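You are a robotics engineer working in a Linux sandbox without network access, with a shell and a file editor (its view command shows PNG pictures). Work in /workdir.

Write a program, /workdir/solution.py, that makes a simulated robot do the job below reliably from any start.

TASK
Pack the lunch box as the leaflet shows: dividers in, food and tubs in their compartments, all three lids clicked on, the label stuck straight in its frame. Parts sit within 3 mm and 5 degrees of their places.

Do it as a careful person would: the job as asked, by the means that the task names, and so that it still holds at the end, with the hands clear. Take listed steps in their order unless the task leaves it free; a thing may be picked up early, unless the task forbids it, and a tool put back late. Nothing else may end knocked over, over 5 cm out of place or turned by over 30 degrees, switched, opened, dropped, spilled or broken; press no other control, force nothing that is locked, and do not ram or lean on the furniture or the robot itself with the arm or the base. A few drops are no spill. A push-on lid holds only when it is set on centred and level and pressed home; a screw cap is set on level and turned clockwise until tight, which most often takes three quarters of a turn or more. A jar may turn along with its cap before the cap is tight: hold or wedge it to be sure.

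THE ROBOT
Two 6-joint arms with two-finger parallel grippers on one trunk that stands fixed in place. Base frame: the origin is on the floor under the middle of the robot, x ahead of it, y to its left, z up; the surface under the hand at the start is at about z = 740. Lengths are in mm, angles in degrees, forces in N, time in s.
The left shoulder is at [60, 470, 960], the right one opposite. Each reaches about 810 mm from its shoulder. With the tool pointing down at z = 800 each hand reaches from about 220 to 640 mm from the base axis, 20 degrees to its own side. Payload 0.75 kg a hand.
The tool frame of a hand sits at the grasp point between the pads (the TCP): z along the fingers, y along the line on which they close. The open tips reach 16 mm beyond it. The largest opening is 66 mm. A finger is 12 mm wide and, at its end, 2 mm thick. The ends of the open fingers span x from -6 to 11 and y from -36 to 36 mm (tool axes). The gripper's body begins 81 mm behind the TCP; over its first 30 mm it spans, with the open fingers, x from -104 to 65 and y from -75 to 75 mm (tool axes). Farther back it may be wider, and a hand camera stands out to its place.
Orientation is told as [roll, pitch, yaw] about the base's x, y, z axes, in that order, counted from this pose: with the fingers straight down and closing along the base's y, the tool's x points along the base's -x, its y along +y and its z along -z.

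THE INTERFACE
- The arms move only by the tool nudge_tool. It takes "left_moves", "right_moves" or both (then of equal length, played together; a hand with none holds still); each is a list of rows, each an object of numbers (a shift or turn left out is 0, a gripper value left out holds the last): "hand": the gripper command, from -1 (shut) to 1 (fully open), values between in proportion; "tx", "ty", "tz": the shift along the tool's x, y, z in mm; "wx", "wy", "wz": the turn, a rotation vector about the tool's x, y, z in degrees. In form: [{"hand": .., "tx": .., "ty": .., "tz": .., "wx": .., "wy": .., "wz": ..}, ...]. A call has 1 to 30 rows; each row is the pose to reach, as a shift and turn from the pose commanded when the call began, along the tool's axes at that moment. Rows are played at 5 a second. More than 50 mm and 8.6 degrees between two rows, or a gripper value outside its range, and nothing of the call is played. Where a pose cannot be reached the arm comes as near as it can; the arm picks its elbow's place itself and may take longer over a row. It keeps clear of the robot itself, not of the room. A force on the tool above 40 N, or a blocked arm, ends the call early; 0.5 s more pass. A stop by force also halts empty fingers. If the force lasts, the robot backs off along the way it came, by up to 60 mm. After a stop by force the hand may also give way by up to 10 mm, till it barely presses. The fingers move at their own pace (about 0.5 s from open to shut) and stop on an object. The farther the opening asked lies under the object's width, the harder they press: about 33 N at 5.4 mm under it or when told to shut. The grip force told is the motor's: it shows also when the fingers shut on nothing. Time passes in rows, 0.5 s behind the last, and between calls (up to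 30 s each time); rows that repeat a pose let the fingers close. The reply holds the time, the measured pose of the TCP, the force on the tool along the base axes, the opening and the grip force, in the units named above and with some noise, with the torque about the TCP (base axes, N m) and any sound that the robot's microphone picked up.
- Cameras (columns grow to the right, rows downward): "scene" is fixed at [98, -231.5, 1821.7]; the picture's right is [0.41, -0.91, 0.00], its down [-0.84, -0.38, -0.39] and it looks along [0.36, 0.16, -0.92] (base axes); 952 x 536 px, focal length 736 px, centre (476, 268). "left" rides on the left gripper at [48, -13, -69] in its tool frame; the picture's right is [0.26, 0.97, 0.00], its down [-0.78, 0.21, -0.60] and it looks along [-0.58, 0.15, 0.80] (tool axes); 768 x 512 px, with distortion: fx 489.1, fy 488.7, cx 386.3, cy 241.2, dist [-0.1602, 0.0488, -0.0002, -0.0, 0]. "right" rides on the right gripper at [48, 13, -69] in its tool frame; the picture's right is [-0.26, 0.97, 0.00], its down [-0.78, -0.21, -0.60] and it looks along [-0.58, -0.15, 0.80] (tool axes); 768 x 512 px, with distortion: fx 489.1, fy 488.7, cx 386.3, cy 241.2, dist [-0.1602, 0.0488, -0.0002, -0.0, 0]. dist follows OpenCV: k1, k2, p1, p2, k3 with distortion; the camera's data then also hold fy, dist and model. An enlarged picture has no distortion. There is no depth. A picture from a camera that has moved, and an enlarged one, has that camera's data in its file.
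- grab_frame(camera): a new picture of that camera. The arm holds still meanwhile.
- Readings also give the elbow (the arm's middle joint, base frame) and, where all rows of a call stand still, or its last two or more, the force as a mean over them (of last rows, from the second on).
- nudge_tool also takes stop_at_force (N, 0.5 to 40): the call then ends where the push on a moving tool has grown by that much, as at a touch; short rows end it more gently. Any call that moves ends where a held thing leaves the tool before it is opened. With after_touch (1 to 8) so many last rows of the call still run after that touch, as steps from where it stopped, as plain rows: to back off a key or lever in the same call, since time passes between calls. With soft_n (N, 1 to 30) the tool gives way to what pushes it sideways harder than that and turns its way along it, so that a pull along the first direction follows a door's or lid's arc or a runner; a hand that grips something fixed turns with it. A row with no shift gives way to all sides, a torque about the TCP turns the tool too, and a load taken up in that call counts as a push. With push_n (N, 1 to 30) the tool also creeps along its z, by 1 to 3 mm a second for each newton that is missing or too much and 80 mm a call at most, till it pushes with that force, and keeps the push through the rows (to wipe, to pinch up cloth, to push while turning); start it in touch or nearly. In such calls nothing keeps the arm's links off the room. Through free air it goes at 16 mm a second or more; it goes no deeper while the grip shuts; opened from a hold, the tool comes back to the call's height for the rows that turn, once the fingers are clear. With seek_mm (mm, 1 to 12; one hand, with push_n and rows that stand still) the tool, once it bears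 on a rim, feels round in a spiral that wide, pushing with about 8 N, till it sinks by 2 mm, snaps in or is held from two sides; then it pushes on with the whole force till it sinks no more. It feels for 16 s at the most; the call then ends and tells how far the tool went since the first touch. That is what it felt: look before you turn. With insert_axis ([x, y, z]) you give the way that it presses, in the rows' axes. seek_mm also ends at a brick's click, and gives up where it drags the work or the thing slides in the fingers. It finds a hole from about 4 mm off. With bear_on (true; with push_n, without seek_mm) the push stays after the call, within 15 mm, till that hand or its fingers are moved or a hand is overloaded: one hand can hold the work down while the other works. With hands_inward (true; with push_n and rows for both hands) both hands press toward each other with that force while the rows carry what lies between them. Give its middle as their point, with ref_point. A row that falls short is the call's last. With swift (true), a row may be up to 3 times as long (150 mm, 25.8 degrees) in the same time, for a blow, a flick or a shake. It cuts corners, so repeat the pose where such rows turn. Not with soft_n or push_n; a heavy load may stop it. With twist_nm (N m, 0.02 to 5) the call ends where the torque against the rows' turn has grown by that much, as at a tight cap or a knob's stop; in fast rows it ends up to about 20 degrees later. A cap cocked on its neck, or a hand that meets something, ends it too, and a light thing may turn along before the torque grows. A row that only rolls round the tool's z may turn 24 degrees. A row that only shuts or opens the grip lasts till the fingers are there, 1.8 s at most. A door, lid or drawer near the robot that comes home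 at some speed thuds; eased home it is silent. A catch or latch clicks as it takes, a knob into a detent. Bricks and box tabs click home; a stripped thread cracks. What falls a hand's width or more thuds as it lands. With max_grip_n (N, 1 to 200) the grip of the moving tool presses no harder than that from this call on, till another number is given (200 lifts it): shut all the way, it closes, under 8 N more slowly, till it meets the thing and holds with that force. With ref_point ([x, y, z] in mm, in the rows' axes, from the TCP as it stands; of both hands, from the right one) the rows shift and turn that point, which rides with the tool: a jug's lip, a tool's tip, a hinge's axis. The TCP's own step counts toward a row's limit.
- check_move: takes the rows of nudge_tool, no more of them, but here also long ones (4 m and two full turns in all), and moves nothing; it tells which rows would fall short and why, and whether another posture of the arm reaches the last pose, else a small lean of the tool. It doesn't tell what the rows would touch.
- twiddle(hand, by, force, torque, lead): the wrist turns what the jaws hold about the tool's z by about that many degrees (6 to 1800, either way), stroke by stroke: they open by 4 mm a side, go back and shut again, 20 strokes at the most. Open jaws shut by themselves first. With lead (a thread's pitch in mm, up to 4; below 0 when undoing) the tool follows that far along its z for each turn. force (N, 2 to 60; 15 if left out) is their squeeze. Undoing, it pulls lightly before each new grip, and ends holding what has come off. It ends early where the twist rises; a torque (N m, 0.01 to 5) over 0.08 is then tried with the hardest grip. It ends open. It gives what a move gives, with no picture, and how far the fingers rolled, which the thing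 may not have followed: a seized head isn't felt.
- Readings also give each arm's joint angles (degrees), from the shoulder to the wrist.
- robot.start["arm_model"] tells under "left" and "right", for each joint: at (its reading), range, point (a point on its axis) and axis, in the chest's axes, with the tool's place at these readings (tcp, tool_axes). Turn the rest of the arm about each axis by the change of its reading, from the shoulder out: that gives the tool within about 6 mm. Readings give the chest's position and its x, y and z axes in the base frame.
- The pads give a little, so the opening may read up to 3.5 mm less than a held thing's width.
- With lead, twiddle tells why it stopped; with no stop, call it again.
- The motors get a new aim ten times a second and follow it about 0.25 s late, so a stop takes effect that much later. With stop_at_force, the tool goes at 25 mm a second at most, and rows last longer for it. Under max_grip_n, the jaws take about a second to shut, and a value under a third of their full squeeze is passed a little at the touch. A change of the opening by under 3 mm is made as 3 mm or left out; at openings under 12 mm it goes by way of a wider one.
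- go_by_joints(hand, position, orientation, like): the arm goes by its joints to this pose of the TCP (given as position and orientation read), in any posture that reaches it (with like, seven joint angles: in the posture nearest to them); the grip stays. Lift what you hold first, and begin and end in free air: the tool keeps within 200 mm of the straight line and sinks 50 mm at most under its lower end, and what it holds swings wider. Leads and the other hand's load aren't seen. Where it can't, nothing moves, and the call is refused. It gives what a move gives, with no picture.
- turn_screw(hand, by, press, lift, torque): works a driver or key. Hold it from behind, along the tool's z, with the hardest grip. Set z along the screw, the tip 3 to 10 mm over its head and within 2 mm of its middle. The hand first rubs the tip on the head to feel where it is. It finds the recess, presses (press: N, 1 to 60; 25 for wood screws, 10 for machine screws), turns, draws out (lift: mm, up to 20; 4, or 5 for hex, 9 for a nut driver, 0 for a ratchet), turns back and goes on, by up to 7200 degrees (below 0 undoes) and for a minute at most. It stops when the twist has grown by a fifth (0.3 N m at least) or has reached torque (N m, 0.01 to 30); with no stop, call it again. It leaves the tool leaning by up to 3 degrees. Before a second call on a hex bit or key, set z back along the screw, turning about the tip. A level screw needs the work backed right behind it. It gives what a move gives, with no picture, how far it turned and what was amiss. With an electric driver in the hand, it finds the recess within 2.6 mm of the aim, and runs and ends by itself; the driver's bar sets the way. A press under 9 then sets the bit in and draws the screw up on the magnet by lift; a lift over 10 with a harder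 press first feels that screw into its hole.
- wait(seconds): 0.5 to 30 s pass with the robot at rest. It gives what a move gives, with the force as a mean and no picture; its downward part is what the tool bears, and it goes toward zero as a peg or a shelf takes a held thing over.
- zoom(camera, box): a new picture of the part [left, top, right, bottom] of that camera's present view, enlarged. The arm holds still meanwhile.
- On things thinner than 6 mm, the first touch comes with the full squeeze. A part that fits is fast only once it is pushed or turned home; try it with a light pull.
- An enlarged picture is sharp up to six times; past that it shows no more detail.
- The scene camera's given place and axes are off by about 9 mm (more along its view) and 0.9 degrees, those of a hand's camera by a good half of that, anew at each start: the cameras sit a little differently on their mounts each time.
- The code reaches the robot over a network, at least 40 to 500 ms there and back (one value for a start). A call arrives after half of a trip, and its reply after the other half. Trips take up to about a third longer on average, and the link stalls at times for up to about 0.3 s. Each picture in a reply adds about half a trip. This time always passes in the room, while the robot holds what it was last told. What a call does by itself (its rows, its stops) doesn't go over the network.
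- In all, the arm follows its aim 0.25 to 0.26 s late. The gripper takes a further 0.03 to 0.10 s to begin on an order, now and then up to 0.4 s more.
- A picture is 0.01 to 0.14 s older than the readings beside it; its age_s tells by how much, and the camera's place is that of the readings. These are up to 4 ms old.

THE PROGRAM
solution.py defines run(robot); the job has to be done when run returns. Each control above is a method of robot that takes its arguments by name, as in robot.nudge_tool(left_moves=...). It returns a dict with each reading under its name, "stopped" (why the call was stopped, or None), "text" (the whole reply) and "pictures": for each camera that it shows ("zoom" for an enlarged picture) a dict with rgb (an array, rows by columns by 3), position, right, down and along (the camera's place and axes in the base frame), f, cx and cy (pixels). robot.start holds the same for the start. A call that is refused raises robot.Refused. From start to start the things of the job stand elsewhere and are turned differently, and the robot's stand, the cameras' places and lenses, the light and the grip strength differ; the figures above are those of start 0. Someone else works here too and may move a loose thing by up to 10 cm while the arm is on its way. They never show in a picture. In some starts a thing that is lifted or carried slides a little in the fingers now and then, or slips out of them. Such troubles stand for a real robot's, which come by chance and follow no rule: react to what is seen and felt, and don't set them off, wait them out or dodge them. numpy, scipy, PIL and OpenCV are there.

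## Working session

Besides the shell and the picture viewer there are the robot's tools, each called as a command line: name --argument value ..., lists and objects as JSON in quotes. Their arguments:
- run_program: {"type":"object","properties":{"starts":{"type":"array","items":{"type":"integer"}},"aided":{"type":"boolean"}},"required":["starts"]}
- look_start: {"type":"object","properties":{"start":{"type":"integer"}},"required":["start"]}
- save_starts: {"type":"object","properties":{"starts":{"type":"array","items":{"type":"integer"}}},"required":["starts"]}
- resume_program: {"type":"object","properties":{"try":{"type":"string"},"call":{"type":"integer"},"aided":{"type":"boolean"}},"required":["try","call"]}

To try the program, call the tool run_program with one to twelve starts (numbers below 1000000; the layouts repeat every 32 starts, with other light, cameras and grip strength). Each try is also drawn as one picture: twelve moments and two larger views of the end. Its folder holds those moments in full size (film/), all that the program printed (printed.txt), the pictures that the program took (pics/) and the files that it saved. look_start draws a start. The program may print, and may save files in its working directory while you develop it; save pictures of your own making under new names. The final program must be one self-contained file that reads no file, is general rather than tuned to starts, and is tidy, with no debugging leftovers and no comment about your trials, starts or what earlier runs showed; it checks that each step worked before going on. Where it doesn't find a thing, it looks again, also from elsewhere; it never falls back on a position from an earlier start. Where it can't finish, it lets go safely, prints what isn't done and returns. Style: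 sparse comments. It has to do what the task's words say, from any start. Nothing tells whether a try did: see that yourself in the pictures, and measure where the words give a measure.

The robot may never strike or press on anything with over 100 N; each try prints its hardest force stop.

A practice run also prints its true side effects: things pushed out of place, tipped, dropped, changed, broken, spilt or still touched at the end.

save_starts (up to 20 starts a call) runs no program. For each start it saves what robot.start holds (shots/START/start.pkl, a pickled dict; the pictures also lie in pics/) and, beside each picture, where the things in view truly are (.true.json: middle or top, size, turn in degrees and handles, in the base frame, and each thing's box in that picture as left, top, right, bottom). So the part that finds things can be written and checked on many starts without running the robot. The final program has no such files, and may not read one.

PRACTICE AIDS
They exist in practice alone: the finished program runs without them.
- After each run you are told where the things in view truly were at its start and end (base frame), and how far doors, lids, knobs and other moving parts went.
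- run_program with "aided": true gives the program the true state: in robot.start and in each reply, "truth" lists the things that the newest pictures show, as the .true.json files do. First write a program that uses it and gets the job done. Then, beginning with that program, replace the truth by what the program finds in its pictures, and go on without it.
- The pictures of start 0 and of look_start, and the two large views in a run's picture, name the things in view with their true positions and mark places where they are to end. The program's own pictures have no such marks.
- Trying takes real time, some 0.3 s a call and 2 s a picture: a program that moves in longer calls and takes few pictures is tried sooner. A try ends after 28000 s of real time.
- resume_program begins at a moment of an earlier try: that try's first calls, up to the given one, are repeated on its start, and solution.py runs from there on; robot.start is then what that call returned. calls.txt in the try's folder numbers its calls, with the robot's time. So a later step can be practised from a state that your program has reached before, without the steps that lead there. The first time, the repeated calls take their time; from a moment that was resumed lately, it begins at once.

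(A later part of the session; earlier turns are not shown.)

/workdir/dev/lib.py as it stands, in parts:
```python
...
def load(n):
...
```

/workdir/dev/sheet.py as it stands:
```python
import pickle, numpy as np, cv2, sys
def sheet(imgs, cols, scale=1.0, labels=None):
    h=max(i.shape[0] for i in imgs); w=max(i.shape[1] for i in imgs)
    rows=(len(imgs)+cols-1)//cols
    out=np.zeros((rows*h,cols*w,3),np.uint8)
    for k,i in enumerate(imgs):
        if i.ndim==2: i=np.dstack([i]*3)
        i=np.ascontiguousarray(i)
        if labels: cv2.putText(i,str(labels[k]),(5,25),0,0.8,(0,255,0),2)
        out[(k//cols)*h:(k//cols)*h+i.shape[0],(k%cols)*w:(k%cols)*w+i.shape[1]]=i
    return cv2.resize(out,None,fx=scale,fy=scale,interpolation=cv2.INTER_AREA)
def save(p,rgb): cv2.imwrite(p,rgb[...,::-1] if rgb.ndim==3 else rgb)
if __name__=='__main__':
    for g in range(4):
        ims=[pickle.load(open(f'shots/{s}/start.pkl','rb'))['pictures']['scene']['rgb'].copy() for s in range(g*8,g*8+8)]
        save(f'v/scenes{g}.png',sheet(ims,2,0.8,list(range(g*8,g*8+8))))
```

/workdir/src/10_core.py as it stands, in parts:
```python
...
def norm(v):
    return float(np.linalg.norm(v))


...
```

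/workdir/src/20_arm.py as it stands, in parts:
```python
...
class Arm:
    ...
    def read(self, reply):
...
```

```bash
cd /workdir && cat src/80_lids.py; cat dev/build.sh dev/ed.py dev/x_common.py dev/x_all.py dev/wrap.py
```

```text
# ---------------------------------------------------------------- lids and label

TIP = np.array([2.5, 0.0, 16.2])
# The label bends at its thirds; it is pinched this deep at its near end.
FOLD, DEPTH = 70 / 3, 10.5


def pinch(turn, flip):
    """The tool's pose about the label's near fold."""
    R = rz(90 + turn) @ np.array([[0.0, 0, 1], [1, 0, 0], [0, 1, 0]]) @ rz(flip)
    return Pose([0, DEPTH - FOLD, 0], R) * Pose(-TIP)


def peeling(label, grip, slope):
    """The opening, and the tool's poses: before the label, round its end, bending that up, gripping it, and lifted."""
    tangent, fold = np.tan(np.radians(slope)), label * Pose([0, FOLD - 35, 0], rx(-slope))
    depth = 8.5 + 4.5 * tangent
    gap = depth * tangent + 10.5
    around = fold * Pose(rx(slope) @ [0, -FOLD, 0] + [0, FOLD + depth - DEPTH, gap / 2 - 4.5]) * grip
    rise = 4.5 * np.hypot(1, tangent) + FOLD * np.sin(max(0, np.radians(slope) - np.arcsin(min(1, gap / 2 / FOLD))))
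    return gap, around * Pose([0, 0, -22]), around, around.up(rise), fold * grip, (fold * grip).up(22)


def laying(frame, grip, steep, slope):
    """The tool's pose at which the label's far edge lies on its line and its far third has this slope.

    Below zero that third lies flat and the middle one comes down too.
    """
    far, middle = max(slope, 0), max((steep + 1.9 * slope) / 2.9, 2)
    return frame * Pose([0, 35, 0] + (rx(-far) + rx(-middle)) @ [0, -FOLD, 0], rx(-steep)) * grip


def level(pose, z):
    return standing(*pose.p[:2], z, pose.yaw)


class Job(Packer):
    def fingertips(self, point):
        """The arm and the tool's pose that best put the shut fingers on a point from above."""
        options = []
        for arm, pitch in itertools.product(self.arms, (0, 10, 20, 30)):
            tool = Pose(point, rz(bearing(point - arm.shoulder)) @ ry(-pitch) @ DOWNWARD) * Pose(-TIP)
            found = reach_cost(arm, tool, 40)
            if found:
                options.append((found[0] + pitch / 4, len(options), arm, tool))
        if not options:
            raise Failed("no hand reaches the place to press")
        return min(options)[2:]

    def poise(self, point):
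        arm, tool = self.fingertips(point)
        self.travel(arm, tool.up(22), gap=0, level=CARRY + 15)
        arm.go(tool.up(7), speed=40)
        arm.settle(tool.up(7), 1.0, TIP, 1.5, 1.5)
        return arm, tool

    def snaps(self):
        return sum(arm.snaps for arm in self.arms)

    def press(self, point, most):
        """Presses harder and harder on a point until something snaps."""
        arm, tool = self.poise(point)
        q, snaps = arm.joints(tool, arm.q, 0.5, 0.0), arm.snaps
        for force in range(0, most + 1, 5):
            start, end = arm.command, arm.pressing(q, TIP, force)
            done = arm.send([start + (end - start) * part for part in (0.4, 0.8, 1.0)])
            dbg("      press", force, tool.to(arm.pose), arm.force)
            if arm.snaps > snaps or not done:
                break
        arm.send([arm.pressing(q, TIP, 0)] * done + [q])
        arm.go(tool.up(20), speed=50)
        self.park(arm)

    def clicked_on(self, lid):
        """Sets a lid on and presses it. Returns whether it was heard to snap."""
        snaps = self.snaps()
        self.fetch(lid)
        view = self.track_box() if lid.kind is TUB_LID else self.scene(lid.pose.p, 140)
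        seen = self.resight(view, lid, 10, 4)
        dbg("   lid lies", seen, lid.place.to(lid.seat), true_seat(lid))
        if lid.miss()[0] < (5 if lid.kind is TUB_LID else 20):
            self.press(lid.pose(UP * lid.kind.height), 15 if self.snaps() > snaps else 50)
        return self.snaps() > snaps

    def cap(self, tub, contents):
        """Clicks a round lid on a tub; from then on the two are one thing."""
        lid = self.of_kind(TUB_LID)[0]
        for _ in range(5):
            lid.place = tub.seat.up(25.5)
            if self.clicked_on(lid):
                self.things.remove(lid)
                tub.kind, tub.seat = CAPPED_TUB, level(lid.seat, FLOOR)
                self.inspect()
                return self.pack(contents)
            self.fetch(lid, aside=True)
            self.inspect()
            self.pack(contents)
        raise Failed("the lid doesn't click on the %s" % tub.kind.name)

    def close(self):
        """Clicks the big lid on; from then on the box is known by the lid's frame."""
        lid = self.of_kind(BIG_LID)[0]
        for _ in range(5):
            if self.clicked_on(lid):
                yaw = self.box.pose.yaw
                self.things = self.of_kind(LABEL)
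                self.box.kind = CLOSED_BOX
                self.box.put(standing(*lid.pose.p[:2], TABLE, yaw + wrap(lid.pose.yaw - yaw, 180)))
                return
            lid.put(lid.pose.up(TABLE + BOX[2] - 2.5 - lid.pose.p[2]), self.box)
        raise Failed("the big lid doesn't click on")

    def frame(self):
        return self.box.pose.up(CLOSED_BOX.height)

    def label_plan(self, label):
        """The arm, its grip, and how steep the label's end is as it is taken and as it is laid."""
        solids = self.solids(label) + [Solid(standing(0, 0, 0), 2000, 2000, TABLE)]

        def cost(arm, tools, gap):
            joints = [arm.joints(tool, None, 10, 6) for tool in tools]
            span = min(norm(tool([0, 0, -arm.hand]) - arm.shoulder) for tool in tools)
            if any(q is None for q in joints) or span < 220 or np.ptp(joints, axis=0).max() > 70:
                return np.inf
            points = hand_points(round(gap))
            room = clearance(tools, points[points[:, 2] < -25], solids).min()
            bend = min(abs(q[4]) for q in joints)
            if room < 6 or bend < 11:
                return np.inf
            return max(0, 18 - room) ** 2 / 12 + max(0, 22 - bend) ** 2 / 15 + max(0, 235 - span) / 5 + (joints[0][5] / 150) ** 4

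        options = []
        for arm, turn, flip in itertools.product(self.arms, (0, -12, 12, -24, 24), (180, 0)):
            grip = pinch(turn, flip)
            takes = [(cost(arm, poses, gap) + ((slope - 25) / 14) ** 2, slope) for slope in range(15, 56, 5)
                     for gap, *poses in [peeling(label.pose, grip, slope)]]
            lays = [(cost(arm, [laying(self.frame(), grip, steep, slope) for slope in (steep, -90)], 8)
                     + ((steep - 55 - flip / 30) / 14) ** 2, steep) for steep in range(55, 86, 5)]
            options.append((min(takes)[0] + min(lays)[0] + (turn / 12) ** 2, len(options), arm, grip, min(takes)[1], min(lays)[1]))
        dbg("label plan", min(options)[:2], min(options)[4:])
        if min(options)[0] == np.inf:
            raise Failed("the label can't be brought to its frame")
        return min(options)[2:]

    def peel(self, label, arm, grip, slope):
        gap, before = peeling(label.pose, grip, slope)[:2]
        self.travel(arm, before, gap=gap, level=CARRY + 30)
        pose, fitting, visible = fit_pose(LABEL, label.pose, [self.glance(arm)], [4, 4, 3, 0.5, 0.5, 2], 9.0)
        dbg("   label", label.pose.to(pose), "fit %.2f vis %.2f" % (fitting, visible), truth_of("label"))
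        if fitting < 0.6 or visible < 0.25:
            raise Mishap("the label isn't where it was")
        _, before, around, bending, gripping, lifted = peeling(pose, grip, slope)
        arm.go(before, around * Pose([0, 0, -7]), speed=30)
        arm.settle(around * Pose([0, 0, -7]), 1.5, TIP, 1.5, 1.5)
        arm.go(around, bending, gripping, speed=25, free=False)
        dbg("   pinch", gripping.to(arm.pose), arm.width, self.glance(arm) and truth_of("label"))
        arm.set_gap(0)
        dbg("   pinched", gripping.to(arm.pose), arm.width, self.glance(arm) and truth_of("label"))
        arm.go(lifted, speed=20, free=False)

    def frame_seen(self, views, frame, reach=0):
        """The frame's pose by its thin lines in these views, or None."""
        lines, top = [view.ridges(6, frame.p) for view in views], Pose(UP * CLOSED_BOX.height)
        box = frame * top.inv()
        if reach:
            box = (search(lines[0], CLOSED_BOX, box.p, reach, box.p[2], box.yaw, 3, True) + [(0, box)])[0][1]
        box, fitting, visible = fit_pose(CLOSED_BOX, box, lines, [2, 2, 1, 0.02, 0.02, 2], 2.5, box * top)
        dbg("      frame", (frame.inv() * box * top).p, "%.1f fit %.2f vis %.2f" % ((frame.inv() * box).yaw, fitting, visible))
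        return box * top if fitting > 0.5 and visible > 0.2 else None

    def label_miss(self, view, frame, slope):
        """Where the label would come to lie, in the frame's axes, by its red band."""
        edge = Pose([0, BAND.half[1], 0])
        tilted = Pose(R=rx(-slope)) * edge.inv()
        band = frame * Pose([0, 35, 0]) * tilted
        for _, pose in search(view, BAND, band.p, 18, band.p[2], band.yaw, 12)[:2]:
            line = frame * level(frame.inv() * pose * edge, 0)
            band, fitting, visible = fit_pose(BAND, line * tilted, [view], [4, 4, 0.4, 5 if slope else 1, 1, 5], 4.0, line)
            miss = level(frame.inv() * band * edge, 0) * Pose([0, -35, 0])
            dbg("      band", miss.p, "%.1f tilt %.0f fit %.2f vis %.2f" % (miss.yaw, band.tilt, fitting, visible), truth_of("label"), truth_of("cream"))
            if fitting > 0.6 and visible > 0.4:
                return miss
        raise Mishap("the label isn't seen over its frame")

    def steer(self, arm, grip, steep, overview, frame, creep):
        """Steers the label while only its far edge touches. Returns the frame to aim at and the true grip."""
        aim, slope = frame, steep - 40
        arm.go(laying(aim, grip, steep, steep), speed=25)
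        for step in range(8):
            tool = laying(aim, grip, steep, slope)
            arm.go(tool, speed=25)
            arm.settle(tool, 0.7 if step else 2.0, TIP, 1.2, 0.8)
            view = self.glance(arm)
            frame = self.frame_seen([overview, view], frame) or frame
            miss = self.label_miss(view, frame, slope).shifted([0, creep, 0])
            # What the label is off along its length comes of how deep it is gripped.
            aim = level(arm.pose * tool.inv() * aim, frame.p[2]) * miss.inv()
            deeper = np.array([0, (frame.inv() * aim).p[1], 0])
            aim, grip = aim * Pose(-deeper), grip.shifted(deeper)
            if slope < 18 and norm(miss.p) < 1.1 and abs(miss.yaw) < 1.7:
                break
            slope = 14
        return aim, grip

    def lay(self, label, arm, grip, steep):
        """Lowers the label into its frame and lets go if it lies right; else peels it off again."""
        creep = 0.0
        for landing in range(4):
            self.travel(arm, laying(self.frame(), grip, steep, steep).up(12), label,
                        (Pose([0, FOLD - 35, 0]) * grip).inv(), level=CARRY + 30 * (landing == 0))
            # From lower down the frame's sides are out of sight, so this view stays in use.
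            overview = self.glance(arm)
            frame = self.frame_seen([overview], self.frame(), 12)
            if not frame:
                raise Mishap("the frame isn't where it was")
            aim, grip = self.steer(arm, grip, steep, overview, frame, creep)
            tools = [laying(aim, grip, steep, slope) for slope in (steep, 14, 6, 0, -12, -90)]
            arm.go(*tools[2:], speed=15, free=False)
            view = self.glance(arm)
            miss = self.label_miss(view, self.frame_seen([overview, view], frame) or frame, 0)
            if max(norm(miss.p) / 3, abs(miss.yaw) / 5) < 0.73 + 0.07 * landing:
                break
            creep += 0.7 * miss.p[1]
            arm.go(*tools[-2::-1], speed=15, free=False)
        else:
            raise Mishap("the label doesn't come to lie straight")
        arm.set_gap(8)
        away = tools[-1].shifted(aim.R @ [0, -9, 0]) * Pose([0, 0, -12])
        arm.go(away, away.up(25), speed=20)
        label.put(self.frame(), self.box)

    def rub_down(self):
        spots = [self.frame()([x, y, 0]) for y in (FOLD, 0, -FOLD) for x in (-12, 12)]
        arm, first = self.poise(spots[0])
        commands = []
        for spot in spots:
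            tool = first.shifted(spot - spots[0])
            above, q = (arm.joints(tool.up(height), arm.q, 0.5, 0.0) for height in (8, 0))
            commands += [above] * 2 + [arm.pressing(q, TIP, force) for force in (0, 6, 10, 10, 10, 0)] + [above]
        arm.send(commands)
        arm.go(tool.up(25), speed=50)
        self.park(arm)

    def stick(self):
        label, peeled = self.of_kind(LABEL)[0], False
        for _ in range(4):
            checkpoint(self)
            try:
                self.track_box()
                peeled = peeled and not self.resight(self.scene(label.pose.p, 90), label, 8, 4)
                if not peeled:
                    self.update(label)
                    arm, grip, slope, steep = self.label_plan(label)
                    self.peel(label, arm, grip, slope)
                    peeled = True
                self.lay(label, arm, grip, steep)
                break
            except Mishap as mishap:
                dbg("   mishap", mishap)
                self.park(self.right)
                self.park(self.left)
        else:
            raise Failed("the label isn't on the lid")
        self.rub_down()
        view = self.track_box()
        miss = self.label_miss(view, self.frame_seen([view], self.frame()) or self.frame(), 0)
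        if norm(miss.p) > 3 or abs(miss.yaw) > 5:
            raise Failed("the label doesn't lie straight in its frame")

    def let_go(self):
        """Sets down whatever a hand still holds and takes the hands away."""
        for arm in self.arms:
            try:
                if arm.gap == 0 and arm.width > 0.8:
                    arm.go(arm.pose.up(TABLE + 8 - arm.pose(TIP)[2]), speed=25, free=False, stop_at_force=8)
                    arm.set_gap(min(OPENING, arm.width + 12))
                self.park(arm)
            except Failed:
                continue

    def run(self):
        contents = [thing for thing in self.things if thing.kind not in (TUB_LID, BIG_LID, LABEL)]
        self.calibrate()
        self.survey()
        for arm in self.arms:
            self.park(arm)
        self.pack(contents)
        for tub in self.of_kind(RADISH, SAUCE):
            self.cap(tub, contents)
        self.close()
        self.stick()


def leaflet():
    """The things in the order of packing. X runs along the box to the right, Y to the back."""
    return [Thing(LONG), Thing(SHORT, -40, yaw=90), Thing(SHORT, 40, yaw=90),
            Thing(CROQUETTE, -80, 43), Thing(RIB, 0, 43),
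            Thing(BITE, 61, 61.5), Thing(BITE, 100, 61.5), Thing(BITE, 80.5, 25),
            Thing(ROLL, -80, -63), Thing(ROLL, -80, -23),
            Thing(RADISH, 0, -43), Thing(SAUCE, 80, -43), Thing(TUB_LID), Thing(TUB_LID),
            Thing(BIG_LID, z=BOX[2] - SKIRT), Thing(LABEL)]


def run(robot):
    job = Job(robot, leaflet())
    try:
        job.run()
        print("The lunch box is packed, closed and labelled.")
    except (Failed, robot.Refused) as reason:
        print("Not finished: %s." % reason)
        job.let_go()
#!/bin/bash
# build.sh final | build.sh [-r RUN CALL] [extra dev files]
cd /workdir
if [ "$1" = final ]; then cat src/*.py | grep -v -E '^\s*(dbg|checkpoint)\(' > solution.py
else
  cat src/*.py > solution.py
  if [ "$1" = -r ]; then
    python3 -c "
import glob,base64,zlib
f=glob.glob('runs/%03d_*/cp_$3.pkl'%int('$2'))[0]
print('\n_CALL=$3\n_STATE=%r'%base64.b64encode(zlib.compress(open(f,'rb').read())).decode())" >> solution.py || exit 1
    shift 3
  fi
  cat "$@" dev/wrap.py >> solution.py
fi
python3 -m py_compile solution.py
def sub(path, old, new):
    path = __import__('glob').glob('/workdir/src/%s*.py' % path)[0] if len(path) == 2 else path
    s = open(path).read()
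    assert s.count(old) == 1, (path, old, s.count(old))
    open(path, 'w').write(s.replace(old, new))


def boot(robot):
    c = restored()
    if c:
        for a in c.arms:
            a.read(robot.start)
            if not hasattr(a, 'calibrated'): a.calibrated = a.offset
        for t in c.things + [c.box]:
            t.tries = 0
            for k, v in vars(Thing(LUNCH_BOX)).items():
                if not hasattr(t, k): setattr(t, k, v)
    else:
        c = Job(robot, leaflet()); c.calibrate(); dbg('box', c.box.pose.p, c.box.pose.yaw, truth_of('cream lunch'), [a.white for a in c.arms], c.scene_white)
        c.survey()
        for t in c.things:
            if not t.pose: dbg(t.kind.name, 'MISSING')
        for a in c.arms: c.park(a)
    return c


def run(robot):
    c = boot(robot)
    try:
        contents = [t for t in c.things if t.kind not in (TUB_LID, BIG_LID, LABEL)]
        if c.box.kind is LUNCH_BOX:
            c.pack(contents)
            for tub in c.of_kind(RADISH, SAUCE): c.cap(tub, contents)
            c.close()
        c.stick()
        print('DONE')
    except (Failed, robot.Refused) as reason:
        print('FAILED', reason); _tb.print_exc(file=_sys.stdout); c.let_go()


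import pickle as _pickle, sys as _sys, traceback as _tb, time as _time, io as _io, base64 as _b64, zlib as _zlib
np.set_printoptions(precision=2, suppress=True, linewidth=220)
_R = [None]
def dbg(*a):
    print('[%d]' % getattr(_R[0], 'n', 0), *a)
def truth_of(word, near=None):
    ts = [t for t in (getattr(_R[0], 'truth', None) or []) if word in t['name']]
    if near is not None: ts = sorted(ts, key=lambda t: norm(np.array(t['centre'][:2]) - near[:2]))[:1]
    return [(t['centre'], t['yaw'], t['tilt']) for t in ts]
class _P(_pickle.Pickler):
    def persistent_id(s, o):
        if o is _R[0]: return 'robot'
        if isinstance(o, (type, Kind)):
            for k, v in list(globals().items()):
                if v is o and not k.startswith('_'): return 'g:' + k
        if isinstance(o, np.ndarray) and o.size > 20000: return 'z:' + repr(o.shape)
        if isinstance(o, dict) and 'pictures' in o: return 'reply'
class _U(_pickle.Unpickler):
    def persistent_load(s, i):
        return _R[0] if i == 'robot' else _R[0].start if i == 'reply' else globals()[i[2:]] if i[0] == 'g' else np.zeros(eval(i[2:]), np.uint8)
def checkpoint(state):
    with open('cp_%d.pkl' % _R[0].n, 'wb') as f: _P(f).dump(state)
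    print('== checkpoint', _R[0].n, 't', getattr(_R[0], 't', 0))
def restored():
    s = globals().get('_STATE')
    if s: _R[0].n = _CALL
    return s and _U(_io.BytesIO(_zlib.decompress(_b64.b64decode(s)))).load()
class _Log:
    def __init__(s, robot):
        s._r = robot; s.start = robot.start; s.Refused = robot.Refused; s.n = 0; s.truth = robot.start.get('truth'); s.t = 0
        s._f = open('log.pkl', 'wb'); s._put('start', {}, robot.start)
    def _put(s, name, kw, r):
        r = dict(r); r['pictures'] = {c: {k: v for k, v in p.items() if k != 'rgb'} for c, p in r.get('pictures', {}).items()}
        _pickle.dump((name, kw, r), s._f); s._f.flush()
    def __getattr__(s, name):
        def call(**kw):
            try: r = getattr(s._r, name)(**kw)
            except s.Refused as e: print('   <refused>', name, e, kw if name[0] == 'g' else ''); raise
            s._put(name, kw, r); s.n += 1; s.t = r.get('time_s', s.t)
            if r.get('pictures') and 'truth' in r: s.truth = r['truth']
            if r.get('stopped') or r.get('heard') or 'out of reach' in r['text']:
                print('   <call %d t=%s>' % (s.n, r.get('time_s')), r.get('stopped'), [l for l in r['text'].split('\n') if 'heard' in l or 'out of reach' in l])
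            return r
        return call
_glance, _scene = Cell.glance, Cell.scene
def _keep(v):
    with open('views.pkl', 'ab') as f: _pickle.dump((_R[0].n, v.pose.p, v.pose.R, np.packbits(v.hidden), v.white), f)
    return v
Cell.glance = lambda s, *a: _keep(_glance(s, *a))
Cell.scene = lambda s, *a: _keep(_scene(s, *a))
_run = run
def run(robot):
    out = _sys.stdout; _sys.stdout = open('dev.txt', 'w', buffering=1); t0 = _time.time()
    try:
        _R[0] = _Log(robot); _run(_R[0])
    except Exception:
        _tb.print_exc(file=_sys.stdout); print(_tb.format_exc()[-300:], file=out)
    finally:
        print('real %.0f s, cpu %.0f s, sim %s' % (_time.time() - t0, _time.process_time(), _R[0].t)); _sys.stdout = out
def true_seat(thing):
    b = truth_of('cream lunch'); word = {'rice roll': 'roll', 'tub lid': 'round tub'}.get(thing.kind.name, thing.kind.name); t = truth_of(word, thing.pose.p)
    if not b or not t: return ''
    box = standing(*b[0][0][:2], TABLE, b[0][1] + round(wrap(thing.box.pose.yaw - b[0][1]) / 180) * 180)
    box = standing(*box.p, box.yaw + 0.5 * np.clip(wrap(thing.box.pose.yaw - box.yaw), -0.5, 0.5))
    return 'true', (box.inv()(t[0][0]) - thing.place.p - UP * thing.kind.height / 2).round(1), round(wrap(t[0][1] - box.yaw - thing.place.yaw, 180)), t[0][2]
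Solid.bevel = 0.0
```

```bash
cd /workdir && cat dev/calls.py; python3 dev/calls.py 042_start28 319 329; python3 dev/calls.py 042_start46 333 349
```

```text
exec(open('/workdir/dev/lib.py').read())
# calls.py run first last [word]
n=sys.argv[1]; L=load(n); src=open(rundir(n)+'/solution.py').read()
first=int(src.split('\n_CALL=')[1].split()[0]) if '\n_CALL=' in src else 0
for i in range(int(sys.argv[2]),int(sys.argv[3])+1):
    name,kw,r=L[i-first]
    if name=='nudge_tool':
        s='left' if 'left_moves' in kw else 'right'; rows=kw[s+'_moves']; last=rows[-1]
        print(i,r['time_s'],s,len(rows),np.array([last.get(k,0) for k in('tx','ty','tz','wx','wy','wz')]),r[s+'_position'],r[s+'_orientation'],'F',r[s+'_ft_force'],'w',r[s+'_width'],r[s+'_finger_force'],r['stopped'] or '',[l for l in r['text'].split('\n') if 'heard' in l] or '')
    else: print(i,name,kw.get('camera'),[(t['name'][:12],t['centre'],t['yaw'],t['tilt']) for t in r.get('truth',[]) if len(sys.argv)>4 and any(w in t['name'] for w in sys.argv[4:])])
319 679.0 right 1 [-0.72 -2.38 -8.31  0.49 -0.05 -0.49] [329.8, 83.6, 790.8] [-20.9, -2.6, 118.4] F [5.4, 11.9, -3.0] w 41.5 0.1  
320 680.2 right 1 [-4.84 -4.95 -6.7   0.83 -0.79 -0.05] [327.2, 85.9, 794.3] [-21.3, -2.8, 118.8] F [0.7, 2.4, -4.2] w 41.5 0.0  
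321 681.3 right 1 [ 3.62 -0.68  6.49 -0.05  0.3   0.25] [327.5, 87.5, 795.5] [-21.6, -3.1, 119.1] F [-2.0, -1.7, -1.7] w 41.5 0.1  
322 682.3 right 1 [ 4.32  4.68  4.2  -0.63  0.38 -0.25] [328.4, 87.9, 795.1] [-21.8, -3.3, 119.1] F [3.5, 8.9, -0.8] w 41.5 0.0  
323 684.7 right 7 [ 0.15 -0.29 33.59 -0.13 -0.46  0.29] [339.3, 94.7, 767.0] [-21.5, -3.7, 119.2] F [-6.2, -11.6, 2.2] w 41.5 0.1  
324 686.3 right 1 [ 1.31 -2.4  -8.69  0.09 -0.03  0.9 ] [340.0, 93.7, 767.1] [-21.5, -3.9, 118.5] F [4.6, 9.3, -2.4] w 44.3 0.1  
325 687.3 right 1 [-1.97 -0.88 -4.05  0.3  -0.23 -0.3 ] [339.4, 92.0, 766.9] [-21.2, -3.6, 118.4] F [3.8, 8.6, -3.0] w 44.3 0.1  
326 688.4 right 1 [-2.88 -5.89 -6.4   0.64 -0.4   0.2 ] [339.3, 91.9, 769.9] [-21.3, -3.5, 118.3] F [1.5, 1.7, -3.9] w 44.4 0.0  
327 690.5 right 1 [0. 0. 0. 0. 0. 0.] [340.3, 95.4, 777.3] [-22.0, -4.1, 118.5] F [2.1, 2.9, -2.4] w 25.6 2.9  
328 692.0 right 1 [0. 0. 0. 0. 0. 0.] [340.4, 94.8, 777.9] [-21.9, -3.9, 118.4] F [-1.7, -4.0, -1.9] w 43.4 0.1  
329 693.8 right 5 [ -0.49   5.13 -25.67  -0.61   0.74  -0.09] [332.1, 86.9, 798.5] [-21.3, -3.5, 118.2] F [5.1, 11.2, -3.0] w 43.4 0.1  
333 748.4 right 22 [ -13.14  463.01  191.      0.21    0.8  -102.61] [411.5, -89.6, 879.6] [0.0, 0.6, 86.7] F [-6.4, -6.0, -0.9] w 47.7 0.0  
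334 751.5 right 11 [-83.91  77.85  89.34  -0.66   0.36 -18.7 ] [343.2, 0.0, 793.0] [0.2, 0.7, 105.7] F [-0.4, -1.0, 2.5] w 47.7 0.1  
335 grab_frame right []
336 753.9 right 3 [-16.96  -2.48  -1.85   0.42  -1.     0.67] [339.3, 13.0, 791.8] [0.2, 0.2, 105.3] F [-5.1, -8.9, 1.0] w 47.7 0.1  
337 756.3 right 7 [ 2.04  2.76 32.72 -0.37  0.3  -0.45] [337.6, 12.5, 760.6] [0.4, 0.4, 105.3] F [-3.0, -4.8, 2.3] w 47.7 0.2  
338 757.5 right 1 [ -4.01  -8.03 -17.8    1.57  -1.33   0.45] [338.0, 13.7, 761.5] [0.3, 0.2, 105.3] F [-0.4, -0.6, -3.5] w 47.7 0.0  
339 758.7 right 1 [-1.47 -1.12 -4.05  0.28 -0.38 -0.  ] [339.4, 16.4, 765.3] [-0.1, -0.3, 105.3] F [1.0, 3.8, -3.2] w 47.7 0.1  
340 760.8 right 1 [0. 0. 0. 0. 0. 0.] [340.7, 18.9, 770.3] [-0.5, -0.6, 105.3] F [1.9, 3.9, -0.5] w 32.7 2.8  
341 765.2 right 17 [ 190.61 -117.03  -67.55   -0.17    0.53   19.84] [501.0, -132.2, 831.3] [0.5, -0.8, 85.4] F [9.2, 7.5, -2.2] w 32.7 3.0  
342 zoom scene []
343 grab_frame right []
344 768.5 right 2 [ 2.25  5.23 25.41 -0.44  2.19 -0.11] [500.1, -134.0, 820.9] [0.1, 0.2, 85.5] F [-0.6, -1.3, 1.7] w 32.7 2.7  
345 769.7 right 1 [ -0.36  -6.23 -15.86   1.09  -1.41   0.28] [499.9, -134.1, 821.4] [0.1, 0.3, 85.5] F [-2.7, -2.1, -2.3] w 32.7 2.6  
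346 770.9 right 1 [-0.03 -2.99 -5.16  0.49 -0.33  0.21] [502.8, -134.4, 823.0] [-0.2, 0.0, 85.3] F [3.9, 2.7, -3.3] w 32.7 3.4  
347 773.0 right 1 [-2.39  4.01 -1.2  -0.06  0.01 -0.47] [503.3, -134.1, 827.3] [-0.5, -0.2, 85.3] F [-1.2, -1.2, -0.6] w 18.9 0.0 stopped in row 1 (right hand): the held thing left the tool; the commanded pose is now the measured one 
348 774.3 right 1 [ 1.24  4.39  9.28 -0.88  0.79 -0.21] [503.1, -134.6, 826.5] [-0.5, -0.2, 85.3] F [-4.9, -2.8, -0.3] w 0.0 23.2 stopped in row 1 (right hand): the held thing left the tool; the commanded pose is now the measured one 
349 775.5 right 1 [ 0.79  4.22  8.67 -0.81  0.72 -0.23] [503.3, -134.5, 824.3] [-0.4, -0.2, 85.3] F [-2.5, -2.2, 2.1] w 0.0 22.9  
```

```bash
cd /workdir && cat src/30_calib.py; cat dev/lib.py | head -120; cat dev/sum.sh dev/ev.sh
```

```text
# ---------------------------------------------------------------- calibration

BOX = np.array([123.0, 88.5, 50.0])
RIM = rectangle(BOX[0], BOX[1], BOX[2], 12, 4)
RIM_LINE = frame_marks(BOX[0] - 0.3, BOX[1] - 0.3, BOX[2], 12, 4)


def finger_outline():
    """The edges of the open fingers' last 30 mm that the hand's camera sees against the room, in tool axes."""
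    parts, y = [], OPENING / 2
    for s in (-1, 1):
        parts.append(segment([-2.15, s * (y + 0.27), 14], [-11.27, s * (y + 2.71), -12], [-1, 0, 0], 2))
        parts.append(segment([0, s * (y + 0.08), 16], [5, s * (y + 0.08), 16.42], [0, 0, 1], 1))
        parts.append(segment([8.88, s * (y + 2.39), 14], [14.18, s * (y + 13.9), -12], [0.3, s, 0], 2))
    return joined(parts)


def signed_distance(mask):
    mask = mask.astype(np.uint8)
    return cv2.distanceTransform(1 - mask, cv2.DIST_L2, 5) - cv2.distanceTransform(mask, cv2.DIST_L2, 5)


def dark_mask(view):
    level = cv2.blur(view.rgb.max(2), (3, 3))
    return cv2.dilate((level < 0.27 * np.percentile(level, 80)).astype(np.uint8), np.ones((5, 5))) > 0


def best_shifts(view, image, outline, reach, turn, count=1):
    """The poses of the camera that best lay an outline on the picture's edges, by trying all."""
    smooth = cv2.GaussianBlur(image, (0, 0), 3.5)
    clear = cv2.erode((~view.hidden).astype(np.uint8), np.ones((11, 11)), borderValue=0)
    clear[[0, -1]] = clear[:, [0, -1]] = 0
    grad = [cv2.Sobel(smooth, cv2.CV_32F, 1 - k, k) * clear for k in (0, 1)]
    cap = np.percentile(np.hypot(*grad), 98.5)
    shifts = np.array(list(itertools.product(np.arange(-reach, reach + 1, 4), repeat=2)))
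    found = []
    for roll, ahead in itertools.product(np.arange(-turn, turn + 0.1, 1.5), np.array([-1.5, 0, 1.5]) * turn):
        pose = view.pose * Pose([0, 0, ahead], rz(roll))
        uv = view.project(outline[0], pose)
        normal = view.edges(image, outline, 1, 0, pose)[2]
        col, row = np.moveaxis(np.clip(np.round(uv + shifts[:, None]), 0, view.size - 1).astype(int), -1, 0)
        score = np.clip(-grad[0][row, col] * normal[:, 0] - grad[1][row, col] * normal[:, 1], -cap / 2, cap).sum(1)
        du, dv = np.degrees(shifts[score.argmax()] / view.f)
        found.append((score.max(), pose * Pose(R=rot([dv, -du, 0]))))
    return [pose for _, pose in sorted(found, key=lambda entry: -entry[0])[:count]]


def fit_camera(view, image, outline, least, reaches, sigma):
    """The camera's pose from known edges: pose, information, points on an edge, points in sight."""
    start = view.pose
    x, info, hits, in_sight = fit_edges(
        [(view, image, least, lambda y: placed(start * start.nudged(y).inv(), outline))], sigma, reaches)
    return start.nudged(x), info, hits, in_sight


def rim_outline(box, eye):
    """The rim's outer edge, less the sides that are seen from outside and so have no clear edge."""
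    rim = placed(box, RIM)
    return rim[:, ((eye - rim[0]) * rim[1]).sum(1) < 0]


def softened(info, shift, turn):
    """A square root of a pose's information, given that the pose itself is only known so well."""
    floor = np.diag(np.repeat([shift, turn], 3) ** 2)
    return np.linalg.cholesky(np.linalg.inv(np.linalg.inv(info + 1e-6 * np.eye(6)) + floor)).T


def table_tint(view, box):
    """The camera's colour cast, from the grey table round the box."""
    points = box(joined(rectangle(BOX[0] + d, BOX[1] + d, 0, 0, 4) for d in (20, 35, 50, 70))[0])
    uv = view.project(points[view.shows(points)])
    colours = np.column_stack([view.sample(view.rgb[..., k], uv) for k in range(3)])
    colours = colours[(colours.max(1) > 0.45 * np.percentile(colours.max(1), 75)) & (colours.min(1) < 245)]
    tints = colours / colours.mean(1, keepdims=True)
    tint = np.median(tints, 0)
    for _ in range(4):
        distance = np.abs(tints - tint).max(1)
        tint = np.median(tints[distance <= np.percentile(distance, 50)], 0)
    return tint * view.white / np.mean(tint * view.white)


def sight_rim(view, box, reach=0, turn=0.0):
    """Where the camera is if the box stands as given: pose and information, or None."""
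    outline, start, best = rim_outline(box, view.pose.p), view.pose, (0, None)
    for guess in best_shifts(view, view.grey, outline, reach, turn, 4) if reach else [start]:
        view.pose = guess
        view.pose = fit_camera(view, view.grey, outline, 3, (12, 6), [6, 6, 6, 1.2, 1.2, 1.2])[0]
        pose, info, hits, in_sight = fit_camera(view, view.grey, outline, 3, (4, 2), [15, 15, 15, 3, 3, 3])
        if hits > max(35, 0.75 * in_sight, best[0]):
            best = (hits, (pose, info))
    view.pose = start
    return best[1]


class Calibration:
    """The arms' errors and the box's pose, from pictures of the box's rim and of the fingers."""
    # For each arm: joint offsets, shift and tilt of its base, shift and turn of its camera.
    ARM_SIGMA = [1.5, 0.4, 0.4, 3, 2, 3] + [1.5, 2, 1.2, 0.3, 0.5] + [6, 6, 6, 0.7, 0.7, 0.7]

    def __init__(self, arms, box):
        self.arms, self.box = arms, box
        self.first_box = box
        self.x = np.zeros(37)
        self.sightings, self.mounts, self.tints = {}, {}, {}

    @staticmethod
    def parts(arm, x):
        return x[:6], Pose(arm.shoulder + x[6:9], rot([*x[9:11], 0])) * Pose(-arm.shoulder), arm.told_mount.nudged(x[11:])

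    def apply(self, x):
        for arm, part in zip(self.arms, (x[:17], x[17:34])):
            arm.calibrated, arm.base, arm.mount = self.parts(arm, part)
            arm.offset = arm.calibrated
        self.box = self.first_box.nudged(np.r_[x[34:36], 0, 0, 0, x[36]])

    def errors(self, x):
        self.apply(x)
        errors = []
        for (arm, _), (q, seen, axes, weight) in self.sightings.items():
            error = seen.to(self.box.inv() * arm.forward(q) * arm.mount)
            errors.append(weight @ np.r_[axes @ error[:3], axes @ error[3:]])
        return np.array(errors + [weight @ seen.to(arm.mount) for arm, (seen, weight) in self.mounts.items()])

    def update(self):
        self.x = solve(lambda x: self.errors(x).ravel(), self.x, 2 * self.ARM_SIGMA + [20, 20, 2], scale=3.0)[0]
        self.apply(self.x)

    def see_fingers(self, arm, pictures):
        """The fingers are what stays dark in all pictures."""
        view, outline = View(pictures[0], arm.told_mount), finger_outline()
        level = np.max([picture["rgb"].max(2) for picture in pictures], 0).astype(np.float32)
        cut = 0.55 * np.percentile(level, 80)
        distance, sigma = signed_distance(cv2.blur(level, (3, 3)) < cut), [6, 6, 6, 0.7, 0.7, 0.7]
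        x = np.zeros(6)
        for scale in (40.0, 10.0, 3.0):
            x = solve(lambda y: view.sample(distance, view.project(outline[0], arm.told_mount.nudged(y)), 0) / scale,
                      x, sigma, scale=1.0, rounds=8)[0]
        view.pose = arm.told_mount.nudged(x)
        pose, info, hits, _ = fit_camera(view, -np.minimum(level, 1.25 * cut), outline, 4, (5, 3, 2), sigma)
        if hits < 0.7 * outline.shape[1]:
            raise Failed("the %s hand's camera doesn't make out the fingers" % arm.side)
        self.mounts[arm] = (pose, softened(info, 0.1, 0.07))

    def see_box(self, arm, key, q, picture, reach, turn):
        view = View(picture, arm.forward(q) * arm.mount)
        view.hidden = dark_mask(view)
        seen = sight_rim(view, self.box, reach, turn)
        self.sightings.pop((arm, key), None)
        if seen:
            self.tints[arm, key] = table_tint(View(picture, seen[0]), self.box)
            self.sightings[arm, key] = (q, self.box.inv() * seen[0], self.box.R, softened(4 * seen[1], 0.25, 0.08))

    def fit(self, arm, shots):
        """Returns how many of the pictures agree with the result."""
        self.see_fingers(arm, [picture for _, picture in shots])
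        self.update()
        for reach, turn in ((108, 7.5), (40, 3.0), (0, 0)):
            for key, (q, picture) in enumerate(shots):
                self.see_box(arm, key, q, picture, reach, turn)
            self.update()
        tints = sorted((tint for key, tint in self.tints.items() if key[0] is arm), key=lambda tint: tint[0] / tint[2])
        arm.white = tints[len(tints) // 3] if tints else arm.white
        errors = np.linalg.norm(self.errors(self.x), axis=1)
        return sum(key[0] is arm and error < 12 for key, error in zip(self.sightings, errors))

    def stations(self, arm, count):
        """Postures that show the box and between them tell most about the arm."""
        def camera(q, x):
            offset, base, mount = self.parts(arm, x)
            return base * arm.told(q + offset) * mount

        options, target = [], self.box.p + UP * 40
        outward = bearing(target - arm.shoulder)
        for turn, pitch, roll, distance in itertools.product((-120, -80, -40, 0, 40, 80, 120), (-35, -15, 5, 25),
                                                             (-22, 0, 22), (230, 300, 380, 450)):
            R = rz(outward + turn) @ ry(pitch) @ rx(roll) @ DOWNWARD
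            sight = R @ arm.told_mount.R @ unit([0, -0.2, 1])
            tool = Pose(target - distance * sight - R @ arm.told_mount.p, R)
            q = arm.joints(tool, None, 20, 12)
            if q is None or q[4] < 25 or tool.p[2] < TABLE + 150 or tool.p[0] > self.box.p[0] + 90:
                continue
            if sight[2] > -0.56 or norm(tool.p[:2] - arm.shoulder[:2]) < 200:
                continue
            eye = camera(q, np.zeros(17))
            J = np.column_stack([eye.to(camera(q, step)) / 0.01 for step in 0.01 * np.eye(17)])
            options.append((q, J * np.repeat([1, 4], 3)[:, None] * 230 / distance))
        info, chosen = np.diag(1 / np.square(self.ARM_SIGMA)), []
        for _ in range(min(count, len(options))):
            best = max(range(len(options)), key=lambda k: np.linalg.slogdet(info + options[k][1].T @ options[k][1])[1])
            q, J = options.pop(best)
            info += J.T @ J
            chosen.append(q)
        return sorted(chosen, key=lambda q: q[5])

    def run(self, arm, count=7):
        shots = []
        for q in self.stations(arm, count):
            arm.swing(q, gap=OPENING)
            if not shots:
                arm.feel_play()
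            arm.relax()
            picture = arm.picture()
            shots.append((arm.q, picture))
        return self.fit(arm, shots) >= count - 2


def find_box(view):
    """The box in a wide view: an evenly bright rectangle of its size with darker ground all round."""
    step = 3.0
    top, seen, grid = view.flat(view.grey, (430, -100), (330, 480), TABLE + BOX[2], step)
    top = np.log(top + 5)
    ground = np.median(top[seen & (top > np.percentile(top[seen], 45))])
    rough = np.abs(top - cv2.medianBlur(top, 5))
    top = np.clip(top - ground, -0.1, 0.45)
    offsets = np.stack(np.meshgrid(*[np.arange(-56, 57) * step] * 2, 0, indexing="ij"), -1)[:, :, 0]
    best = (-np.inf, None)
    for yaw in range(-135, 45, 3):
        beyond = (np.abs(offsets @ rz(yaw))[..., :2] - BOX[:2]).max(-1)
        inner, band, outer = (np.float32(m / m.sum()) for m in
                              (beyond < -25, (beyond < 0) & (beyond >= -9), (beyond > 3) & (beyond < 20)))
        score = cv2.filter2D(top, -1, (inner + band) / 2 - outer) - 12 * cv2.filter2D(rough, -1, inner)
        if score.max() > best[0]:
            best = (score.max(), standing(*grid.reshape(-1, 3)[score.argmax(), :2], TABLE, yaw))
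    return best[1] if best[0] > 0.05 else None
import sys, glob, pickle, os, json
sys.path.insert(0,'/workdir/dev')
exec(''.join(open(f).read() for f in sorted(glob.glob('/workdir/src/*.py'))), globals())
from sheet import sheet, save
np.set_printoptions(precision=2, suppress=True, linewidth=200)
def start(s): return pickle.load(open(f'/workdir/shots/{s}/start.pkl','rb'))
def truth(s):
    seen={}
    for c in ('scene','left','right'):
        for t in json.load(open(f'/workdir/shots/{s}/pics/000_{c}.true.json'))['things']: seen[(t['name'],tuple(t['centre']))]=t
    return list(seen.values())
def rundir(n):
    return sorted(glob.glob(f'/workdir/runs/{int(n):03d}_*'))[0] if str(n).isdigit() else sorted(glob.glob(f'/workdir/runs/{n}*'))[0]
def load(n):
    d=rundir(n); f=open(d+'/log.pkl','rb'); L=[]
    while True:
        try: L.append(pickle.load(f))
        except EOFError: break
    files=sorted(glob.glob(d+'/pics/*.png'),key=lambda s:int(os.path.basename(s).split('_')[0])); by={}
    for x in files: by.setdefault(x.split('_')[-1][:-4],[]).append(x)
    for name,kw,r in L:
        for c,p in r['pictures'].items(): p['file']=by[c].pop(0)
    return L
def rgb(p):
    p=dict(p); p['rgb']=cv2.imread(p['file'])[...,::-1].copy(); return p
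class Done(BaseException): pass
class Replay:
    class Refused(Exception): pass
    def __init__(s,n):
        s.L=load(n); s.n=0; s.start=s.get(0)
    def get(s,i):
        r=dict(s.L[i][2]); r['pictures']={c:rgb(p) for c,p in r['pictures'].items()}; return r
    def __getattr__(s,name):
        def call(**kw):
            s.n+=1
            if s.n>=len(s.L) or s.L[s.n][0]!=name: raise Done(f'diverged at {s.n} {name}')
            return s.get(s.n)
        return call
class Still:
    def __init__(s,st): s.start=st
def draw(view,P,col=(0,255,0),im=None,r=1):
    im=np.clip(view.rgb,0,255).astype(np.uint8) if im is None else im
    for u in view.project(np.reshape(P,(-1,3))):
        if np.abs(u).max()<5000: cv2.circle(im,tuple(np.round(u*16).astype(int).tolist()),int(16*r),col,-1,cv2.LINE_AA,4)
    return im

def true_scene(s):
    st=start(s); p=st['pictures']['scene']; v=View(p,told_pose(p))
    ts=[t for t in json.load(open(f'/workdir/shots/{s}/pics/000_scene.true.json'))['things'] if 'box' in t and max(t['size'])<75]
    X=np.array([t['centre'] for t in ts]); uv=np.array([[(t['box'][0]+t['box'][2])/2,(t['box'][1]+t['box'][3])/2] for t in ts])
    x=solve(lambda y:(v.project(X,v.pose.nudged(y))-uv).ravel()/0.6,np.zeros(6),[9,9,12,1,1,1],scale=2.0,rounds=8)[0]
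    return v.pose.nudged(x)

def dbg(*a): print(*a)
def checkpoint(s): pass
def truth_of(*a): return ''
def pic(n,call):
    f=glob.glob(rundir(n)+'/pics/%03d_*.png'%call)[0]; p=json.load(open(f[:-3]+'json')) if os.path.exists(f[:-3]+'json') else {}
    return f
def views(n):
    L=load(n); f=open(rundir(n)+'/views.pkl','rb'); out={}; src=open(rundir(n)+'/solution.py').read()
    first=int(src.split('\n_CALL=')[1].split()[0]) if '\n_CALL=' in src else 0
    class Lazy(dict):
        def __getitem__(s,k):
            c,p,R,h,w=dict.__getitem__(s,k); r=L[c-first][2]; v=View(rgb(list(r['pictures'].values())[0]),Pose(p,R),w)
            v.hidden=np.unpackbits(h)[:v.hidden.size].reshape(v.hidden.shape).astype(bool); v.truth=r.get('truth'); v.name=list(r['pictures'])[0]+str(L[c-first][1].get('camera')); return v
    out=Lazy()
    while True:
        try: e=pickle.load(f); out[e[0]]=e
        except EOFError: return out
def state(n,call,robot=None):
    class U(pickle.Unpickler):
        def persistent_load(s,i): return robot if i in('robot','reply') else globals()[i[2:]] if i[0]=='g' else np.zeros(eval(i[2:]),np.uint8)
    return U(open(rundir(n)+'/cp_%d.pkl'%call,'rb')).load()
def overlay(v,items=(),dim=True):
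    im=np.clip(v.rgb,0,255).astype(np.uint8)
    if dim: im[cv2.morphologyEx(v.hidden.view(np.uint8),cv2.MORPH_GRADIENT,np.ones((2,2)))>0]=(0,120,255)
    for k,P in items: draw(v,P(k.outline(P,v.pose.p)[0]),im=im,r=0.8)
    return im
def edgeview(v,k,P,mm=3,crop=None,scale=1):
    """outline (green) and found edges (red)"""
    sc=v.pixels_per_mm(P.p); img=cv2.GaussianBlur(k.image(v.rgb,v.brightness),(0,0),max(0.5,0.2*k.rough*sc))
    o=placed(P,k.outline(P,v.pose.p)); ok,uv,nrm,vis=v.edges(img,o,max(2,round(mm*sc)),0.3/max(1,0.25*k.rough*sc))
    pu=v.project(o[0]); lo=np.maximum(pu.min(0)-20,0).astype(int); hi=np.minimum(pu.max(0)+20,v.size).astype(int)
    im=overlay(v)[lo[1]:hi[1],lo[0]:hi[0]]; scale=crop/max(im.shape[:2]) if crop else scale
    im=cv2.resize(im,None,fx=scale,fy=scale,interpolation=cv2.INTER_CUBIC)
    for pts,col in ((pu,(0,255,0)),(uv[ok],(0,0,255))):
        for u in pts: cv2.circle(im,tuple(np.round(((u-lo+0.5)*scale-0.5)*16).astype(int).tolist()),20,col,-1,cv2.LINE_AA,4)
    return im
def before(n,call):
    cps=sorted(int(f.split('_')[-1][:-4]) for f in glob.glob(rundir(n)+'/cp_*.pkl')); return max(c for c in cps if c<=call)
#!/bin/bash
# sum.sh RUN : troubles of each start
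for d in /workdir/runs/$(printf %03d $1)_*; do echo "== $(basename $d)"; grep -E "mishap|FAILED|DONE|<call.*(stopped|reach)|refused|Error|MISSING|^real" $d/dev.txt | cut -c1-${2:-130}; done
#!/bin/bash
# ev.sh run first last [drop] : the log between two calls without routine lines
awk -v a=$2 -v b=$3 '{ if (match($0,/^\[[0-9]+\]/)) n=substr($0,2,RLENGTH-2)+0; if (n>=a && n<=b) print }' /workdir/runs/$1/dev.txt | grep -v -E "${4:-sight|traced|lies| way | came }" | cut -c1-${5:-190}
```

```bash
cd /workdir && cat > dev/t_creep.py <<'EOF'
exec(open('/workdir/dev/lib.py').read())
rows=[]
for d in sorted(glob.glob('/workdir/runs/%03d_*'%int(sys.argv[1]))):
    n=os.path.basename(d); L=load(n)
    for i in range(2,len(L)):
        name,kw,r=L[i]; pn,pk,pr=L[i-1]
        if name!='nudge_tool' or pn!='nudge_tool': continue
        s='left' if 'left_moves' in kw else 'right'
        if s+'_moves' not in pk: continue
        R=kw[s+'_moves']
        if len(R)==1 and 'hand' in R[0] and abs(R[0]['tx'])+abs(R[0]['tz'])<1e-3:
            sh=np.array([60,470 if s=='left' else -470]); p=np.array(r[s+'_position']); 
            rows.append((norm(p[:2]-sh),R[0]['hand'],len(pk[s+'_moves']),pr[s+'_ft_force'][2],*(p-pr[s+'_position']),r[s+'_ft_force'][2],n,i))
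A=np.array([r[:8] for r in rows])
for nm,m in (('shut',A[:,1]<-0.99),('open',A[:,1]>-0.99)):
  for lo,hi in ((0,450),(450,550),(550,600),(600,800)):
    for f0,f1 in ((-20,-2.5),(-2.5,-1),(-1,1),(1,20)):
        k=m&(A[:,0]>lo)&(A[:,0]<=hi)&(A[:,3]>f0)&(A[:,3]<=f1)
        if k.sum(): print(nm,lo,hi,'Fz',f0,f1,k.sum(),'dz mean %.1f max %.1f min %.1f'%(A[k,6].mean(),A[k,6].max(),A[k,6].min()),'xy mean %.1f max %.1f'%(np.hypot(A[k,4],A[k,5]).mean(),np.hypot(A[k,4],A[k,5]).max()))
for r in sorted(rows,key=lambda r:-abs(r[6]))[:14]: print(np.array(r[:8]),r[8:])
EOF
python3 dev/t_creep.py 42
```

```text
shut 0 450 Fz -20 -2.5 12 dz mean 1.0 max 1.6 min -0.3 xy mean 1.6 max 2.5
shut 0 450 Fz -2.5 -1 5 dz mean 0.6 max 1.3 min 0.0 xy mean 1.8 max 2.8
shut 0 450 Fz -1 1 12 dz mean -0.1 max 2.3 min -1.7 xy mean 1.5 max 3.2
shut 0 450 Fz 1 20 28 dz mean -0.6 max 0.7 min -1.9 xy mean 1.3 max 2.9
shut 450 550 Fz -20 -2.5 13 dz mean 1.3 max 3.0 min 0.2 xy mean 1.4 max 3.3
shut 450 550 Fz -2.5 -1 9 dz mean -0.1 max 0.2 min -1.1 xy mean 0.9 max 2.0
shut 450 550 Fz -1 1 6 dz mean -0.3 max 1.4 min -1.2 xy mean 1.8 max 3.1
shut 450 550 Fz 1 20 33 dz mean -0.9 max 0.6 min -3.5 xy mean 1.1 max 3.0
shut 550 600 Fz -20 -2.5 21 dz mean 1.0 max 5.0 min -2.5 xy mean 1.4 max 3.3
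shut 550 600 Fz -2.5 -1 6 dz mean -0.1 max 0.9 min -1.2 xy mean 0.9 max 1.6
shut 550 600 Fz -1 1 1 dz mean -0.2 max -0.2 min -0.2 xy mean 1.2 max 1.2
shut 550 600 Fz 1 20 21 dz mean -1.0 max 0.6 min -5.7 xy mean 1.3 max 3.5
shut 600 800 Fz -20 -2.5 8 dz mean 2.1 max 7.4 min -1.9 xy mean 1.9 max 3.6
shut 600 800 Fz -2.5 -1 6 dz mean 0.4 max 1.3 min -0.1 xy mean 1.0 max 2.6
shut 600 800 Fz -1 1 7 dz mean -0.4 max 0.9 min -2.1 xy mean 1.4 max 2.4
shut 600 800 Fz 1 20 21 dz mean -0.2 max 1.9 min -2.9 xy mean 1.3 max 2.6
open 0 450 Fz -20 -2.5 10 dz mean 0.5 max 1.5 min -0.3 xy mean 0.6 max 2.0
open 0 450 Fz -2.5 -1 10 dz mean 0.4 max 1.3 min -0.4 xy mean 1.1 max 2.0
open 0 450 Fz -1 1 9 dz mean 0.0 max 0.5 min -0.7 xy mean 0.9 max 1.3
open 0 450 Fz 1 20 50 dz mean -1.6 max 0.2 min -10.9 xy mean 0.9 max 2.9
open 450 550 Fz -20 -2.5 16 dz mean 0.6 max 3.7 min -0.4 xy mean 1.2 max 3.6
open 450 550 Fz -2.5 -1 8 dz mean 0.3 max 1.9 min -1.3 xy mean 1.4 max 2.9
open 450 550 Fz -1 1 7 dz mean 0.0 max 1.5 min -1.1 xy mean 0.8 max 1.8
open 450 550 Fz 1 20 39 dz mean -1.5 max 0.7 min -7.5 xy mean 1.0 max 3.1
open 550 600 Fz -20 -2.5 18 dz mean 0.9 max 3.5 min -0.5 xy mean 0.9 max 2.2
open 550 600 Fz -2.5 -1 5 dz mean 1.0 max 1.7 min 0.6 xy mean 1.4 max 2.4
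open 550 600 Fz -1 1 2 dz mean 0.7 max 0.8 min 0.7 xy mean 0.9 max 0.9
open 550 600 Fz 1 20 9 dz mean -0.4 max 0.9 min -2.6 xy mean 0.7 max 2.3
open 600 800 Fz -20 -2.5 4 dz mean 2.1 max 4.3 min 0.2 xy mean 1.6 max 2.8
open 600 800 Fz -2.5 -1 3 dz mean -0.0 max 0.6 min -0.5 xy mean 0.5 max 0.9
open 600 800 Fz 1 20 11 dz mean -0.9 max 0.7 min -3.6 xy mean 0.9 max 2.2
[441.98  -0.39   5.    19.8   -1.5   -2.5  -10.9    2.1 ] ('042_start17', 143)
[451.71  -0.4    4.    15.5   -2.9   -1.2   -7.5    2.3 ] ('042_start29', 90)
[631.07  -1.     1.    -3.9    1.     3.5    7.4   -2.4 ] ('042_start28', 327)
[430.57  -0.39   4.    16.1   -1.9   -1.4   -7.1    2.9 ] ('042_start3', 85)
[411.56  -0.4    4.    14.2   -0.1    1.4   -6.7    2.2 ] ('042_start26', 134)
[669.49  -1.     1.    -3.2    1.    -2.2    6.3   -0.6 ] ('042_start12', 404)
[421.23  -0.4    4.    15.3    0.5   -1.7   -6.1    1.4 ] ('042_start2', 108)
[441.69  -0.4    4.    11.4   -1.3   -1.2   -5.9    1.6 ] ('042_start8', 134)
[454.57  -0.39   4.    10.4    2.     0.8   -5.7    0.2 ] ('042_start8', 84)
[572.84  -1.     4.     2.    -0.9   -2.1   -5.7    0.1 ] ('042_start8', 350)
[385.87  -0.39   4.    14.8   -0.9   -1.4   -5.6    1.5 ] ('042_start2', 85)
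[511.43  -0.4    4.    11.9   -0.9   -1.    -5.6    1.9 ] ('042_start3', 112)
[445.84  -0.4    4.    13.9   -1.6   -0.8   -5.6    1.9 ] ('042_start3', 136)
[371.19  -0.4    4.    14.2    0.5    0.4   -5.     2.2 ] ('042_start2', 131)
```

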